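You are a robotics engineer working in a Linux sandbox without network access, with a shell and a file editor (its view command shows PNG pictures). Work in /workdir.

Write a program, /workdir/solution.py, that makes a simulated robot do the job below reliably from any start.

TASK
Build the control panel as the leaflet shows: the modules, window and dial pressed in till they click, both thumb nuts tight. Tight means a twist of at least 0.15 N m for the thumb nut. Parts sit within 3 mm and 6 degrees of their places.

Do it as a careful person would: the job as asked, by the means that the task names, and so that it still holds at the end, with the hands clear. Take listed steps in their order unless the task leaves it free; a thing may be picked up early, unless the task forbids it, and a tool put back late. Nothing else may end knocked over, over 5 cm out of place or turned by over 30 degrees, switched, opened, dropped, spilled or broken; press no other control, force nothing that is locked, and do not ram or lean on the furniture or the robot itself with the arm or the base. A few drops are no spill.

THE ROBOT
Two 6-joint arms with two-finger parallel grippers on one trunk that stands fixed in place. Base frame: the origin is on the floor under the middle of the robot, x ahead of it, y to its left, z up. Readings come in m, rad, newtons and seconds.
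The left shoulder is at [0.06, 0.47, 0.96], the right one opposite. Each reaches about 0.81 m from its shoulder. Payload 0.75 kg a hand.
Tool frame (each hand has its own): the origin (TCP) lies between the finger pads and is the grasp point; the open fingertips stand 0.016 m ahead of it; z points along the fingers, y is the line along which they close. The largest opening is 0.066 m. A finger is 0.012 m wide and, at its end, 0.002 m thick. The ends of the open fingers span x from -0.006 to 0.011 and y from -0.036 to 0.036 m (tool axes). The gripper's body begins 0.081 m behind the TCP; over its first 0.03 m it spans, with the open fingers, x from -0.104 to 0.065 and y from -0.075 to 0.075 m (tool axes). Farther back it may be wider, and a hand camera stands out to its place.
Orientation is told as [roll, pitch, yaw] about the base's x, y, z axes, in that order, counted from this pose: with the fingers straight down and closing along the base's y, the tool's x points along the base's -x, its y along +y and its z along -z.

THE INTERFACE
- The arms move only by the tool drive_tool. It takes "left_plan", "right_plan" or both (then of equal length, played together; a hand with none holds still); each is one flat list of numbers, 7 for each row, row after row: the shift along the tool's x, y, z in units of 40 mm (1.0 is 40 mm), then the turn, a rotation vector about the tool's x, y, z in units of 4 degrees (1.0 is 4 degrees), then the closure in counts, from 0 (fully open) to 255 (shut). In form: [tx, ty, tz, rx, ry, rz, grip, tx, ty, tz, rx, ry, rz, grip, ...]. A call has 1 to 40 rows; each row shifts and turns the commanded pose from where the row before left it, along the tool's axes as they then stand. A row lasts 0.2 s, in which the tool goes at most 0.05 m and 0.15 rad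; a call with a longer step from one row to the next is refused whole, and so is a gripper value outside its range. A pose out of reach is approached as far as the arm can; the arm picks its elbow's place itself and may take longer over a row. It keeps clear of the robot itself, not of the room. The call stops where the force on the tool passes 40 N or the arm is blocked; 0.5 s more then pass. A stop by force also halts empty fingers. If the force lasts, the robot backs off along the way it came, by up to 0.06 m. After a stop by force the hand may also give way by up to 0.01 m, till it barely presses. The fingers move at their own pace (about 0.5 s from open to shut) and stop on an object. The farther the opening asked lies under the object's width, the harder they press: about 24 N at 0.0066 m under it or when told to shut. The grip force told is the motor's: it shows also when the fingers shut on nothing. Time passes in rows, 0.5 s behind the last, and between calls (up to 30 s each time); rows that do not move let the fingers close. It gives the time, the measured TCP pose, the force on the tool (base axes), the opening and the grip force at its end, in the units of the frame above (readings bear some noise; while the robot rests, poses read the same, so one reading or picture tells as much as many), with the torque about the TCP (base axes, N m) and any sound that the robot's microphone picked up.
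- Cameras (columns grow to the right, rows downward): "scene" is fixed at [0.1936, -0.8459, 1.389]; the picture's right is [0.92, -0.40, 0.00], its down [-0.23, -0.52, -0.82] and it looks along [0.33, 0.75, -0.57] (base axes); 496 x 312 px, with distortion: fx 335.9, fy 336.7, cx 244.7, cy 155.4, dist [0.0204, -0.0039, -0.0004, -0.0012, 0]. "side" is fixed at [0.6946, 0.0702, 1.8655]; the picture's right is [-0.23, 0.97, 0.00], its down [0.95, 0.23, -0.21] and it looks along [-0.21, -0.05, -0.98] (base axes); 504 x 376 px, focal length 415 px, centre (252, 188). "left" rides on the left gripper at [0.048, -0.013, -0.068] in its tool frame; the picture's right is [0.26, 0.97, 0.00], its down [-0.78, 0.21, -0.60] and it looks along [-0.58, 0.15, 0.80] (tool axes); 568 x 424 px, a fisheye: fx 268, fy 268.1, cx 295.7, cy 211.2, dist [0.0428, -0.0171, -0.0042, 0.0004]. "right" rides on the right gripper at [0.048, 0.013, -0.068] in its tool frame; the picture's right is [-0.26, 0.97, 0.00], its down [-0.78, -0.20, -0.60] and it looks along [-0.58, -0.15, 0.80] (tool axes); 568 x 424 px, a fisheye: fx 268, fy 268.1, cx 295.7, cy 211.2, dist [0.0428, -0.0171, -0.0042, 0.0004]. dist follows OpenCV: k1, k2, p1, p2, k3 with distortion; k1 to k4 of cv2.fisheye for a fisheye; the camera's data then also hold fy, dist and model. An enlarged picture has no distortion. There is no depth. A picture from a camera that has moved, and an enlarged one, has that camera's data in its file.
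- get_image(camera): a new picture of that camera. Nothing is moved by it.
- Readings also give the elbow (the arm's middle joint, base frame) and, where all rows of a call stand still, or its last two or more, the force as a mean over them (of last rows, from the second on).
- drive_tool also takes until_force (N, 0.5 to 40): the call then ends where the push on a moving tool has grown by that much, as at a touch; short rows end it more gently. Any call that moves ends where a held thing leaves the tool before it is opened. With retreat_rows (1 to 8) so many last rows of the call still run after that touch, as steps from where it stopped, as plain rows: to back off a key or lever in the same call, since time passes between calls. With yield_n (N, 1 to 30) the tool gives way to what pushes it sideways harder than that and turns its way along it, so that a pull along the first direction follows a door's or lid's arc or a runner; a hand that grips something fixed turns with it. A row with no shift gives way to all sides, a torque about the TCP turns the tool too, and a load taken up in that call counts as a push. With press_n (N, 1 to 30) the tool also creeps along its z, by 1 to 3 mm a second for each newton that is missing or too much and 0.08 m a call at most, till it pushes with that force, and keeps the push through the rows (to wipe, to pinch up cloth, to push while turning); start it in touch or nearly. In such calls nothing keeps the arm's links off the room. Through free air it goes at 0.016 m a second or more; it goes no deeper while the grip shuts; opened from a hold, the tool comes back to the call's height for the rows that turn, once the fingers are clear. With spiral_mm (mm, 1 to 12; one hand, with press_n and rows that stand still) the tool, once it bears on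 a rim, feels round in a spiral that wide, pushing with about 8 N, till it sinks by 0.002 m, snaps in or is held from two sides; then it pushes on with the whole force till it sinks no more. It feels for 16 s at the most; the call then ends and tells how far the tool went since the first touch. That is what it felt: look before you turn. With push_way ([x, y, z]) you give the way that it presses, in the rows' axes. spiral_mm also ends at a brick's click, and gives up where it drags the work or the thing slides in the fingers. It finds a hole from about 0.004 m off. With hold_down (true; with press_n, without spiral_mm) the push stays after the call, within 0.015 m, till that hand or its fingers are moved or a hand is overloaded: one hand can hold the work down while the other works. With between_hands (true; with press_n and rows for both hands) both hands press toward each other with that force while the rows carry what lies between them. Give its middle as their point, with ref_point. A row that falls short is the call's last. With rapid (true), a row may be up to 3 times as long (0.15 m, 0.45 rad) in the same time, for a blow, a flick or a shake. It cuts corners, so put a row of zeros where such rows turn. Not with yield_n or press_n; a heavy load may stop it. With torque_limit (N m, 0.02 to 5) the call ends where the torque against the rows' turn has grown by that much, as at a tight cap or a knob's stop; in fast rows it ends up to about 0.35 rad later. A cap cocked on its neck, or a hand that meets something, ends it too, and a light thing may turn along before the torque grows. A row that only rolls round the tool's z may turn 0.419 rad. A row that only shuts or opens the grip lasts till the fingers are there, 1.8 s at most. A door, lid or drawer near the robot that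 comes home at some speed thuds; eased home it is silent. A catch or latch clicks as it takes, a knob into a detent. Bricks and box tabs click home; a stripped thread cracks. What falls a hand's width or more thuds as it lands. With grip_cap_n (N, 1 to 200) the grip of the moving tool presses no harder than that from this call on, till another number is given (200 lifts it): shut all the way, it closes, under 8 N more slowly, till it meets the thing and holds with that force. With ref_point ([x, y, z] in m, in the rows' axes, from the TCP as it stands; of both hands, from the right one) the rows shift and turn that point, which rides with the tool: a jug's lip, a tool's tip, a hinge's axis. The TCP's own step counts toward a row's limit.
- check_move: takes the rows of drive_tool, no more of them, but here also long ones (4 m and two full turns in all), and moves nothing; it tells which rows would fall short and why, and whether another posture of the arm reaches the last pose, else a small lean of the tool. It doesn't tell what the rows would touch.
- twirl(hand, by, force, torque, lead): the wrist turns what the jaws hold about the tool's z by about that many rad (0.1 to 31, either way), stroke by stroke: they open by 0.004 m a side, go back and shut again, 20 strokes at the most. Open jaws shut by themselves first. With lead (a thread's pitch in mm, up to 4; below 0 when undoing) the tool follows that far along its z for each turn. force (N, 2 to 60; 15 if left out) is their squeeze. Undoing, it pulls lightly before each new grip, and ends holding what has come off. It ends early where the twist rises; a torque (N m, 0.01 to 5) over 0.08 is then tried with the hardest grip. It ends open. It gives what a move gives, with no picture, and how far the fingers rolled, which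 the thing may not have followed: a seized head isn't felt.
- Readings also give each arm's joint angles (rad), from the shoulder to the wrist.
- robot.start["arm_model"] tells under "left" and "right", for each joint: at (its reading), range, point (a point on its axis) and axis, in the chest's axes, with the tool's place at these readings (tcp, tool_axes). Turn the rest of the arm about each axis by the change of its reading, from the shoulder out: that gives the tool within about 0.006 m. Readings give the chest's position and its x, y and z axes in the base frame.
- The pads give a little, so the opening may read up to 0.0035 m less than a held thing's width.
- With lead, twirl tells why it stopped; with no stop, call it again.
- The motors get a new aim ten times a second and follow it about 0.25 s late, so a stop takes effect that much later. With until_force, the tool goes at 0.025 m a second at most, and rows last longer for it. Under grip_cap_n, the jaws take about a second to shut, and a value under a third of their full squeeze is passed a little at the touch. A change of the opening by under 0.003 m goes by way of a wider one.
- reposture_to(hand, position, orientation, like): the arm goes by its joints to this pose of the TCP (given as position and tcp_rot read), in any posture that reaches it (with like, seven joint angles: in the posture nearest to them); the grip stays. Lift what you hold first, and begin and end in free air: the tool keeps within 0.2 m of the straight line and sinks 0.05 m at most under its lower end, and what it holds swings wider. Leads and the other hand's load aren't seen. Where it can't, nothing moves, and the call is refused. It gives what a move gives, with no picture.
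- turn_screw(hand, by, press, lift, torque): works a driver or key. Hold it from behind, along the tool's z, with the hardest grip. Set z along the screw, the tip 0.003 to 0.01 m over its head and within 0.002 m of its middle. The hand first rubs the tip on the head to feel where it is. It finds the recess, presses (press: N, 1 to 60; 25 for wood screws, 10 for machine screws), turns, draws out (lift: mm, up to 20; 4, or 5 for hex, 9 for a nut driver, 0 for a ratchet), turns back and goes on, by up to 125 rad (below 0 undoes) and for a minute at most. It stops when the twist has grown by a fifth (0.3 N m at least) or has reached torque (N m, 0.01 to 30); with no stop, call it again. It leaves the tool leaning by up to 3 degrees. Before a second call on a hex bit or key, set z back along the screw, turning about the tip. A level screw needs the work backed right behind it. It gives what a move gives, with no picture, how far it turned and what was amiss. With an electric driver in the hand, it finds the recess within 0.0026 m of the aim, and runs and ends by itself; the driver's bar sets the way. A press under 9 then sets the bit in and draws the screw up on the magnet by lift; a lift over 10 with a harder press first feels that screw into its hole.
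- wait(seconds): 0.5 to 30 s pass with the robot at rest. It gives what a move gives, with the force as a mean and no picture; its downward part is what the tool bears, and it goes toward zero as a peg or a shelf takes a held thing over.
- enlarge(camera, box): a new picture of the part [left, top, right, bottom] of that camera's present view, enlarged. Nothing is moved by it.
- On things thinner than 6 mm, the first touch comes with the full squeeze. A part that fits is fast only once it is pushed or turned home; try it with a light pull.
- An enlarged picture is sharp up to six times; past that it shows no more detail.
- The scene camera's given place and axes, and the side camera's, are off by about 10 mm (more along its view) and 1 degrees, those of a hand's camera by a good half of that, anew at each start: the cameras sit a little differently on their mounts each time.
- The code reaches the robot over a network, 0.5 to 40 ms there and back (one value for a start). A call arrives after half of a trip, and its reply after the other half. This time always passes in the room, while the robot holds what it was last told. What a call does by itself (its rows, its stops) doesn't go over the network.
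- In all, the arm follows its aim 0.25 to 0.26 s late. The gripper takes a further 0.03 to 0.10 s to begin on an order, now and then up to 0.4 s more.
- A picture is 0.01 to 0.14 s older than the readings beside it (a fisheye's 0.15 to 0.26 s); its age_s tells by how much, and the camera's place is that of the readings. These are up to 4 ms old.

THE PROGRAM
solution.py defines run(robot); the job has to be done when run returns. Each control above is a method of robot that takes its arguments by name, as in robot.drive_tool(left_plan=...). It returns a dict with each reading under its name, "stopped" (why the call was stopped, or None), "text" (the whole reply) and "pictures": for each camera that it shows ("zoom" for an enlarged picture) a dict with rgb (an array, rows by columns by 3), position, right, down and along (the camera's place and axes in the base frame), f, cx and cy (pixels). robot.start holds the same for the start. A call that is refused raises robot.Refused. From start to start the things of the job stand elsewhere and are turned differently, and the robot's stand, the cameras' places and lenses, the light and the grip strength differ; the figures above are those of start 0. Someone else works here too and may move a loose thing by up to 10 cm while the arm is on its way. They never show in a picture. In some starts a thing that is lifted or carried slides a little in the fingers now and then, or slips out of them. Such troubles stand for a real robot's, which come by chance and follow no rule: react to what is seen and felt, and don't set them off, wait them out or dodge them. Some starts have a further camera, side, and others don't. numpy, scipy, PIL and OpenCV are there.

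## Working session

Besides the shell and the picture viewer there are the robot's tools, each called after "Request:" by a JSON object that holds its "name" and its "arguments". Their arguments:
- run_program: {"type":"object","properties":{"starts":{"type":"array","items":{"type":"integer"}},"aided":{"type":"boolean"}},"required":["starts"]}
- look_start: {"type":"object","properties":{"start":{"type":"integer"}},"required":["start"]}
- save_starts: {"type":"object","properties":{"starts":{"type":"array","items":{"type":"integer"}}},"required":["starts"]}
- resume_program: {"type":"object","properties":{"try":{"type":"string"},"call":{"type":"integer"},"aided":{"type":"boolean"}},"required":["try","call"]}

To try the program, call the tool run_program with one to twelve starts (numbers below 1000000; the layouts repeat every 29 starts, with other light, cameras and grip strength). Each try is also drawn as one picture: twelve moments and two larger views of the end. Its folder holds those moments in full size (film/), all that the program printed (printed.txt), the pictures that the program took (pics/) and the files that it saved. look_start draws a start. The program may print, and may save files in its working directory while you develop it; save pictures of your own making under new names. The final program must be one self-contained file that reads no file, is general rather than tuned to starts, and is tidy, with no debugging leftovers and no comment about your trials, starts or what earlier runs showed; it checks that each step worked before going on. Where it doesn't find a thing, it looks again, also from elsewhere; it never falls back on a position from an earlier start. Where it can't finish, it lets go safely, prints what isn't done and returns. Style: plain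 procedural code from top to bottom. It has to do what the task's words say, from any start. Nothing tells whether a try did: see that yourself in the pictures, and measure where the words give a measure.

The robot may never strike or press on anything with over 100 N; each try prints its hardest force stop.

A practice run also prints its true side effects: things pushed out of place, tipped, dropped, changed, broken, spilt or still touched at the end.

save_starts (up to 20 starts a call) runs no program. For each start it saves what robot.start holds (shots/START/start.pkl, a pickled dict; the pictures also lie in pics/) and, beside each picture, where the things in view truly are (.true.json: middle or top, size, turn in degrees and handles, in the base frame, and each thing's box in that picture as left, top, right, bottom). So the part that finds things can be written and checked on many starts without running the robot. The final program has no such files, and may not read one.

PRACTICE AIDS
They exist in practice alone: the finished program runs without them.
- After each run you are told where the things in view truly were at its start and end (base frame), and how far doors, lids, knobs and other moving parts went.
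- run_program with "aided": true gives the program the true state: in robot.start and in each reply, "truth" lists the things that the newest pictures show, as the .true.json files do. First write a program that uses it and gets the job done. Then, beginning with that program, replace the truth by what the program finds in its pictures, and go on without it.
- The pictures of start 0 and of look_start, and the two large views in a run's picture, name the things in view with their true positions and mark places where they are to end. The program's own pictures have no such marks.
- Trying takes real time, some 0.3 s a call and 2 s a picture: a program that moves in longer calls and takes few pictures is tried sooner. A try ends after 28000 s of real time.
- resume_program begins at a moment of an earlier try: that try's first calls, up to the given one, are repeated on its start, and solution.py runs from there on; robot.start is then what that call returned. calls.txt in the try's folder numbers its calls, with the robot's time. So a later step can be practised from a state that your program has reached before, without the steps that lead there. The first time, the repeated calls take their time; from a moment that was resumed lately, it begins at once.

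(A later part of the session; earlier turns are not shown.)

```bash
cd /workdir; wc -l src/*.py
```

```text
    66 src/00_head.py
   134 src/10_shapes.py
   130 src/20_parts.py
   166 src/30_vision.py
   198 src/35_finding.py
   182 src/40_arms.py
   211 src/45_planning.py
   189 src/50_looking.py
   315 src/60_knowing.py
   382 src/70_handling.py
    78 src/75_nuts.py
   219 src/80_job.py
  2270 total
```

```bash
cd /workdir; cat src/00_head.py src/20_parts.py src/40_arms.py
```

```text
"""Builds the control panel of the leaflet with two arms and their hand cameras."""
import re
from contextlib import suppress

import cv2
import numpy as np
from scipy import ndimage
from scipy.optimize import least_squares
from scipy.spatial.transform import Rotation

MM = 0.001
DEG = np.pi / 180
X, Y, Z = np.eye(3)


# ---------------------------------------------------------------- poses

def unit(v):
    return v / (np.linalg.norm(v, axis=-1, keepdims=True) + 1e-12)


def turn(vector):
    return cv2.Rodrigues(np.asarray(vector, float))[0]


def turn_vector(rotation):
    return Rotation.from_matrix(rotation).as_rotvec()


def frame(rotation=None, place=(0, 0, 0)):
    pose = np.eye(4)
    if rotation is not None:
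        pose[:3, :3] = rotation
    pose[:3, 3] = place
    return pose


def inverse(pose):
    return frame(pose[:3, :3].T, -pose[:3, :3].T @ pose[:3, 3])


def carry(pose, points):
    return points @ pose[:3, :3].T + pose[:3, 3]


def nudged(pose, step):
    """The pose shifted by step[:3] and turned about its origin by step[3:], in the outer axes."""
    return frame(turn(step[3:]) @ pose[:3, :3], pose[:3, 3] + step[:3])


def shifted(pose, shift):
    return frame(pose[:3, :3], pose[:3, 3] + shift)


def difference(pose, other):
    """The step that nudges other onto pose."""
    return np.r_[pose[:3, 3] - other[:3, 3], turn_vector(pose[:3, :3] @ other[:3, :3].T)]


def yaw_of(pose):
    return np.arctan2(pose[1, 0], pose[0, 0])


def spread(shift, angle):
    """Covariance of a step, from standard deviations in mm and degrees, for all axes or for each."""
    return np.diag(np.r_[np.ones(3) * shift * MM, np.ones(3) * angle * DEG] ** 2)


# ---------------------------------------------------------------- the kit
# A part's x runs along the panel to the right, its y to the back, its z up from its foot.

BUTTON_SPOTS = [(-24, -25), (4, -25), (32, -25), (60, -25), (94, -25), (100, 22)]
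POST_SPOTS = [(-138, 0), (138, 0)]


def socket(x, y, width, depth, top):
    outer = (width + 5.7, None) if depth is None else (width + 5.35, depth + 5.35)
    inner = (width + 0.8, None if depth is None else depth + 0.8)
    return prism(x, y, *outer, 2, top, holes=[(x, y, *inner)], shade=1, weight=(1, 0.3))


def chamfered(width, height, chamfer):
    return (prism(0, 0, width, None, chamfer, height - chamfer),
            prism(0, 0, width - 2 * chamfer, None, 0, chamfer, weight=(0, 0.3)),
            prism(0, 0, width - 2 * chamfer, None, height - chamfer, height, weight=(0.3, 0)))


def digit(x):
    return prism(x, 0.3, 12.4, 16.5, 17.95, 17.95, holes=[(x, 4.3, 9.6, 5.8), (x, -3.3, 9.6, 6.5)], shade=1,
                 weight=(0.5, 0))


STATION = shape(
    3,
    prism(0, 22, 897, 500, -9, 0, weight=(0.3, 0)),
    *[prism(x, y, 23, None, 0, 6, holes=[(x, y, 15, None)]) for x in (-310, -260, -210) for y in (-27.7, 27.7)],
    *[prism(x, -137, 8, 80, 0, 9) for x in (-98, 81)], *[prism(247.5, y, 112, 8, 0, 9) for y in (-132, 57.5)])
HOUSING = shape(
    2,
    prism(0, 0, 306, 102, 0, 19.5, holes=[(0, 0, 300, 96)]), prism(0, 0, 300, 96, 0, 3, weight=(0.3, 0)),
    *[prism(x, 0, 3, 92, 3, 8, shade=1, weight=(0.5, 0)) for x in (-80, 0, 80)],
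    *[prism(x, y, width, None, foot, top, bevel) for x, y in POST_SPOTS
      for width, foot, top, bevel in ((18, 3, 8, 0), (12, 8, 30, 1.2), (5.7, 30, 45, 1))])
BOARD = shape(
    2,
    prism(0, 0, 296, 92, 0, 2, holes=[(x, y, 13, None) for x, y in POST_SPOTS], weight=(1, 0)),
    *[socket(x, y, 14, None, 11.9) for x, y in BUTTON_SPOTS],
    socket(-54, -29, 14, None, 5.9), socket(124, -28, 18, 12, 6.7), socket(32, 20, 80, 30, 6.7),
    socket(-85, 0, 28, 28, 6.7), socket(-122, 27, 20, 15, 6.7), socket(-122, -27, 20, 15, 6.7),
    prism(-35, 18, 26, 24, 2, 19, 0.6), prism(128, 34, 8, None, 2, 12, 0.6), prism(-58, 37, 8, None, 2, 12, 0.6))
FASCIA = shape(
    2,
    prism(0, 0, 306, 102, 10, 13, weight=(1, 0),
          holes=[(-85, 0, 41.3, None), (32, 20, 71.4, 23.5), *[(x, y, 6.6, None) for x, y in POST_SPOTS],
                 *[(x, y, 15.3, None) for x, y in BUTTON_SPOTS]]),
    prism(0, 0, 306, 102, 0, 10, holes=[(0, 0, 300, 96)], weight=(0, 0.3)))
SELECTOR = shape(1, prism(0, 0, 28, 28, 0, 12, 0.6), prism(0, 0, 6, None, 12, 35.2),
                 prism(0, 0, 4.4, None, 35.2, 36, weight=(0.5, 0)))
DISPLAY = shape(1.5, prism(0, 0, 80, 30, 0, 18, 0.6), prism(0, -10, 70.6, 2.1, 17.95, 17.95, shade=1),
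                digit(-19.4), digit(0.4), digit(17.4))
BUZZER = shape(0.7, *chamfered(14, 15, 1), prism(0, 0, 3.1, None, 14.97, 14.97, shade=1, weight=(2, 0)))
PLUG = shape(1, prism(0, 0, 18, 12, 0, 17, 0.6))
RELAY = shape(1, prism(0, 0, 20, 15, 0, 16, 0.6))
BUTTON = shape(0.8, *chamfered(14, 30, 1.5))
RING = shape(1, prism(0, 0, 37, None, 0, 1.5, holes=[(0, 0, 8.3, None)], weight=(0, 0)),
             prism(0, 0, 40, None, 1.5, 8.5, holes=[(0, 0, 6.8, None)]),
             prism(0, 0, 37, None, 8.5, 10, holes=[(0, 0, 8.3, None)], weight=(0.5, 0)))
NUT = shape(0.8, prism(0, 0, 14, None, 0, 4.8, holes=[(0, 0, 6.6, None)], weight=(0, 0.5)),
            prism(0, 0, 22, None, 4.8, 15.2, weight=(1, 0.5)),
            prism(0, 0, 20.4, None, 15.2, 16, holes=[(0, 0, 6.6, None)], weight=(1, 0)))
DIAL = shape(1.5, prism(0, 0, 45.9, None, 0, 18.1, weight=(0.7, 1)), prism(0, 0, 42, None, 18.1, 20, weight=(0.2, 0)))
WINDOW = shape(1.5, prism(0, 0, 70.6, 22.6, 0, 3, weight=(0, 0.3)),
               prism(0, 0, 78, 32, 3, 10.5, 0.4, holes=[(0, 0, 68, 23)], weight=(1, 0.5)))
LANE = shape(20, prism(0, 0, 326, 122, 0, 20))
LEAFLET = shape(20, prism(0, 150, 440, 300, -4, 0))
RACK_CORNER = frame(None, np.array([600, 0, 0]) * MM)
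LEAFLET_STAND = frame(turn(60 * DEG * X), np.array([-30, 116, 0]) * MM)


def kind(model, folds, colour, pinches=(), ups=(Z,), reversible=False):
    """A kind of thing. It looks the same in so many turns about its z, or in all if folds is 0.

    colour bounds its redness, blueness and lightness, as logarithms against the mat's.
    A pinch is a place to grip it: middle, the closing line's angles from its y, width, drawback.
    ups are the axes that may point upward while it lies about. A reversible thing has no top or bottom.
    """
    alike = [turn(Z * yaw) @ flip for yaw in np.linspace(0, 2 * np.pi, folds or 24, endpoint=False)
             for flip in [np.eye(3), turn(np.pi * X)][:1 + reversible]]
    return {"model": model, "folds": folds, "colour": np.reshape(colour, (3, 2)), "pinches": pinches, "ups": ups,
            "reversible": reversible, "alike": np.array([frame(rotation) for rotation in alike])}


def box_pinches(width, depth, height):
    return [((0, 0, height), (90, 270), width, 0), ((0, 0, height), ACROSS, depth, 0)]


ACROSS, ANY_WAY = (0, 180), range(0, 360, 15)
PALE_GREY = (-0.04, 0.04, 0.035, 0.12, -1.0, 1.2)
BUTTON_PINCHES = [((0, 0, 20), ANY_WAY, 14, 0)]
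KINDS = {
    "station": kind(STATION, 1, (-0.2, 0.2, -0.2, 0.2, -1.0, 1.0)),
    "housing": kind(HOUSING, 2, (-0.12, 0.04, 0.04, 0.2, -2.5, 0.0)),
    "circuit board": kind(BOARD, 1, (-2.0, -0.15, -1.0, -0.06, -2.0, 0.5),
                          [((x, -25, 7.5), range(half - 45, half + 46, 15), 19.7, abs(x) / 60)
                           for x in (-24, 4, 32) for half in ACROSS]),
    "fascia": kind(FASCIA, 1, (0.0, 0.06, -0.03, 0.05, -0.2, 1.2),
                   [((x, y, 10), ACROSS, width, drawback + x / 40)
                    for x in (13, 30) for y, width, drawback in ((41.4, 19.3, 0), (-21.4, 59.3, 1))]),
    "selector switch": kind(SELECTOR, 4, (0.225, 0.6, -0.7, -0.05, -1.8, 0.4),
                            box_pinches(28, 28, 10) + [((0, 0, z), ANY_WAY, 6, z / 10 - 1) for z in (20, 29)], (Z, X)),
    "display": kind(DISPLAY, 1, (-0.25, 0.04, 0.04, 0.25, -3.5, 0.1),
                    [((x, 0, 13), ACROSS, 30, abs(x) / 25) for x in (-20, 0, 20)], (Z, Y)),
    "buzzer": kind(BUZZER, 0, (-0.14, 0.07, -0.01, 0.15, -3.5, -0.1), [((0, 0, 11.5), ANY_WAY, 14, 0)], (Z, X)),
    "coding plug": kind(PLUG, 2, (0.35, 0.85, -2.0, -0.17, -1.8, 0.7), box_pinches(18, 12, 12.5), (Z, X, Y), True),
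    "relay": kind(RELAY, 2, (-2.0, -0.04, 0.22, 1.2, -2.0, 0.7), box_pinches(20, 15, 12), (Z, X, Y), True),
    "grey button": kind(BUTTON, 0, PALE_GREY, BUTTON_PINCHES, (Z, X), True),
    "green button": kind(BUTTON, 0, (-2.0, -0.3, -1.2, -0.18, -1.5, 0.8), BUTTON_PINCHES, (Z, X), True),
    "red button": kind(BUTTON, 0, (0.35, 2.0, -0.28, 0.15, -2.5, 0.5), BUTTON_PINCHES, (Z, X), True),
    "light ring": kind(RING, 0, (-0.16, -0.04, 0.05, 0.16, -0.7, 1.2), [((0, 0, 5.5), ANY_WAY, 40, 0)], (Z,), True),
    "thumb nut": kind(NUT, 0, (-0.01, 0.2, -0.15, 0.11, -2.0, 1.2), [((0, 0, 9), ANY_WAY, 22, 0)], (Z, X)),
    "dial": dict(kind(DIAL, 0, PALE_GREY, [((0, 0, 11), ANY_WAY, 46, 0)]), alike=np.eye(4)[None]),
    "window": kind(WINDOW, 2, (-0.25, 0.06, -0.08, 0.2, -3.5, -0.6),
                   [((x, 0, 7.5), ACROSS, 32, abs(x) / 25) for x in (-20, 0, 20)]),
}

# The leaflet's steps: the part, and its seat in the housing's frame in mm.
STEPS = [
    ("circuit board", (0, 0, 8)),
    ("selector switch", (-85, 0, 10)), ("display", (32, 20, 10)),
    ("buzzer", (-54, -29, 10)), ("coding plug", (124, -28, 10)), ("relay", (-122, 27, 10)), ("relay", (-122, -27, 10)),
    *[(colour + " button", (x, y, 10)) for colour, (x, y) in zip(["grey"] * 4 + ["green", "red"], BUTTON_SPOTS)],
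    ("light ring", (-85, 0, 22)),
    ("fascia", (0, 0, 20)),
    *[("thumb nut", (x, y, 33)) for x, y in POST_SPOTS],
    ("dial", (-85, 0, 34)), ("window", (32, 20, 30)),
]


# ---------------------------------------------------------------- the arms

JOINTS = [0, 1, 3, 4, 5, 6]
TOOL_DOWN = np.diag([-1.0, 1.0, -1.0])
TOOL_LENGTH = 0.2
ARM_LENGTH = 0.606
HAND_RADIUS = 0.135
FULL_GAP = 0.066
STIFFNESS = np.array([70, 220, 200, 50, 60, 20])
# How far a joint's command has to lead it to turn it backward, and forward; and how that grows with the reach.
LAG = np.array([[-4.8, -7, -18, -2.5, -3, -4], [5, 6, -2.5, 1.5, 0.8, 4.5]]) * 1e-3
LAG_BY_REACH = np.array([[0, -59, 0, 0, 0, 0], [0, -29, 0, 0, 0, 0]]) * 1e-3


def chain(arm, angles):
    """The tool's pose at these joint angles, and its derivative by them."""
    pose, axes, points = np.eye(4), [], []
    for axis, point, angle in zip(arm["axes"], arm["points"], angles - arm["at"]):
        axes.append(pose[:3, :3] @ axis)
        points.append(carry(pose, point))
        rotation = turn(axis * angle)
        pose = pose @ frame(rotation, point - rotation @ point)
    pose = pose @ arm["tool"]
    return pose, np.hstack([np.cross(axes, pose[:3, 3] - points), axes]).T


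def solve(arm, pose, angles):
    """The joint angles near the given ones that bring the tool to the pose."""
    for _ in range(8):
        reached, slope = chain(arm, angles)
        step = np.linalg.solve(slope.T @ slope + 1e-6 * np.eye(6), slope.T @ difference(pose, reached))
        angles = angles + step / max(1, np.abs(step).max() / 0.4)
        if np.abs(step).max() < 2e-3:
            break
    return angles


def take_readings(arm, reply):
    name = arm["name"]
    rotation = Rotation.from_euler("xyz", reply[name + "_tcp_rot"]).as_matrix() @ TOOL_DOWN
    arm["read"] = frame(rotation, reply[name + "_position"])
    arm["angles"] = solve(arm, arm["read"], np.array(reply[name + "_joint angles"])[JOINTS])
    arm["gap"] = reply[name + "_finger_gap"]
    arm["sounds"] += re.findall("snap|pop", str(reply.get("heard")))


def make_arm(robot, name):
    model = robot.start["arm_model"][name]
    chest = frame(np.transpose(robot.start["chest axes"]), robot.start["chest position"])
    arm = {"robot": robot, "name": name, "grip": 0, "lag": np.zeros(6), "in step": False, "sounds": [],
           "errors": np.zeros(12), "white": np.full(3, 4.8), "rack": frame(None, 9 * X),
           "at": np.array(model["at"])[JOINTS], "points": carry(chest, np.array(model["point"])[JOINTS]),
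           "axes": unit(np.array(model["axis"])[JOINTS] @ chest[:3, :3].T),
           "tool": chest @ frame(turn(turn_vector(np.transpose(model["tool_axes"]))), model["tcp"])}
    arm["shoulder"] = arm["points"][1]
    take_readings(arm, robot.start)
    arm["lens"] = robot.start["pictures"][name]
    arm["mount"] = inverse(arm["read"]) @ picture_pose(arm["lens"])
    return arm


def tool_pose(arm):
    """Where the tool truly is, allowing for the joints' zero errors."""
    return chain(arm, arm["angles"] + arm["errors"][:6])[0]


def drive(arm, aims, rest=0, **options):
    """Commands the joint angles in aims one row each, then rests for so many rows."""
    last, plan = chain(arm, arm["angles"] + arm["lag"])[0], []
    for angles in aims:
        pose = chain(arm, angles)[0]
        step = inverse(last) @ pose
        shift, vector = step[:3, 3], turn_vector(step[:3, :3])
        count = int(max(np.linalg.norm(shift) / 0.049, np.linalg.norm(vector) / (0.44 if "rapid" in options else 0.148))) + 1
        for k in range(count):
            plan += [*(turn(-vector * k / count) @ shift / count / 0.04), *(vector / count / (4 * DEG)), arm["grip"]]
        last = pose
    plan += [0, 0, 0, 0, 0, 0, arm["grip"]] * rest
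    aim = aims[-1] if len(aims) else arm["angles"] + arm["lag"]
    for first in range(0, len(plan), 280):
        rows = [float(number) for number in plan[first:first + 280]]
        reply = arm["robot"].drive_tool(**{arm["name"] + "_plan": rows}, **options)
        take_readings(arm, reply)
        arm["lag"] = aim - arm["angles"]
        if reply["stopped"]:
            arm["lag"], arm["in step"] = np.zeros(6), False
            raise RuntimeError(reply["stopped"])
        if "out of reach" in reply["text"]:
            arm["lag"], arm["in step"] = np.clip(arm["lag"], *(LAG + 0.5 * LAG_BY_REACH)), False
            raise RuntimeError(f"the {arm['name']} arm falls short")
    return reply


def get_in_step(arm):
    """Commands outright the pose that the rows should add up to, since their sum drifts and a stop cuts it short."""
    aim = arm["angles"] + arm["lag"]
    pose = chain(arm, aim)[0]
    with suppress(arm["robot"].Refused):
        take_readings(arm, arm["robot"].reposture_to(
            hand=arm["name"], position=pose[:3, 3].tolist(), like=np.insert(aim, 2, 0).tolist(),
            orientation=Rotation.from_matrix(pose[:3, :3] @ TOOL_DOWN).as_euler("xyz").tolist()))
        arm["lag"], arm["in step"] = aim - arm["angles"], True


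def toward_shoulder(arm, point):
    return unit((arm["shoulder"] - point) * [1, 1, 0])


def lean_and_twist(arm, pose):
    """The tool's lean from the upright, and its roll from having the camera toward the shoulder."""
    axis = np.cross(-Z, pose[:3, 2])
    lean = unit(axis) * np.arctan2(np.linalg.norm(axis), -pose[2, 2])
    side = turn(-lean) @ pose[:3, 0]
    inward = arm["shoulder"] - carry(pose, -TOOL_LENGTH * Z)
    return lean, np.arctan2(inward[0] * side[1] - inward[1] * side[0], inward[:2] @ side[:2])


def posed(arm, place, lean, twist):
    leaning = turn(lean)
    inward = arm["shoulder"] - place - TOOL_LENGTH * leaning[:, 2]
    return frame(leaning @ turn(Z * (np.arctan2(-inward[1], -inward[0]) + twist)) @ TOOL_DOWN, place)


def from_rack(arm, tools, shifts=0.0):
    """The level way from the rack beside the bench to the body of the hand."""
    body = carry(inverse(arm["rack"]), tools[..., :3, 3] - 0.11 * tools[..., :3, 2] + shifts)
    return np.minimum(body[..., :2], -1e-6) @ arm["rack"][:3, :2].T


def between(arm, start, end, pace=1.0):
    """The poses of a straight move, one for each row, bent where it would overstretch the arm or near the rack."""
    ends = [np.hstack([pose[:3, 3], *lean_and_twist(arm, pose)]) for pose in (start, end)]
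    change = ends[1] - ends[0]
    angle = max(np.linalg.norm(change[3:]), np.linalg.norm(difference(end, start)[3:]))
    count = int(max(np.linalg.norm(change[:3]) / 0.04, angle / 0.13) / pace) + 1
    for state in np.linspace(*ends, count + 1)[1:]:
        pose = posed(arm, state[:3], state[3:6], state[6])
        away = from_rack(arm, pose)
        pose = shifted(pose, unit(away) * max(0, HAND_RADIUS - np.linalg.norm(away)))
        wrist = carry(pose, -TOOL_LENGTH * Z) - arm["shoulder"]
        yield shifted(pose, unit(wrist) * min(0, ARM_LENGTH - 0.007 - np.linalg.norm(wrist)))


def play_of(arm, pose):
    return LAG + LAG_BY_REACH * np.linalg.norm((carry(pose, -0.15 * Z) - arm["shoulder"])[:2])


def push(arm, targets, rest=0, **options):
    """Leads the tool through (pose, force) pairs, one a row.

    Each joint's command leads it by enough to overcome its friction, and to press with the force by its softness.
    """
    angles, before, lag, aims = arm["angles"] + arm["errors"][:6], arm["angles"], arm["lag"], []
    for pose, force in targets:
        angles = solve(arm, pose, angles)
        aim = angles - arm["errors"][:6] + force @ chain(arm, angles)[1][:3] / STIFFNESS
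        before, lag = aim, np.clip(lag + 8 * (aim - before), *play_of(arm, pose))
        aims.append(aim + lag)
    return drive(arm, aims, rest, **options)


def move(arm, *poses, pace=1.0, rest=0):
    """Takes the tool along straight lines through the poses."""
    if not arm["in step"]:
        get_in_step(arm)
    legs = zip((tool_pose(arm), *poses), poses)
    push(arm, [(pose, np.zeros(3)) for start, end in legs for pose in between(arm, start, end, pace)], rest)


def steer(arm, shift):
    """Shifts the tool a little. The arm only sinks, and the wrist, which has the least friction, swings it sideways."""
    tool, slope = chain(arm, arm["angles"] + arm["errors"][:6])
    along = tool[:3, 2]
    swing = np.cross(along, shift - Z * (shift @ along) / along[2]) / TOOL_LENGTH
    drive(arm, [arm["angles"] + arm["lag"] + np.linalg.solve(slope, np.r_[shift, swing])])


def set_gap(arm, gap):
    """Sets the opening that the next rows ask for."""
    arm["grip"] = float(np.clip(255 * (1 - gap / FULL_GAP), 0, 255))
```

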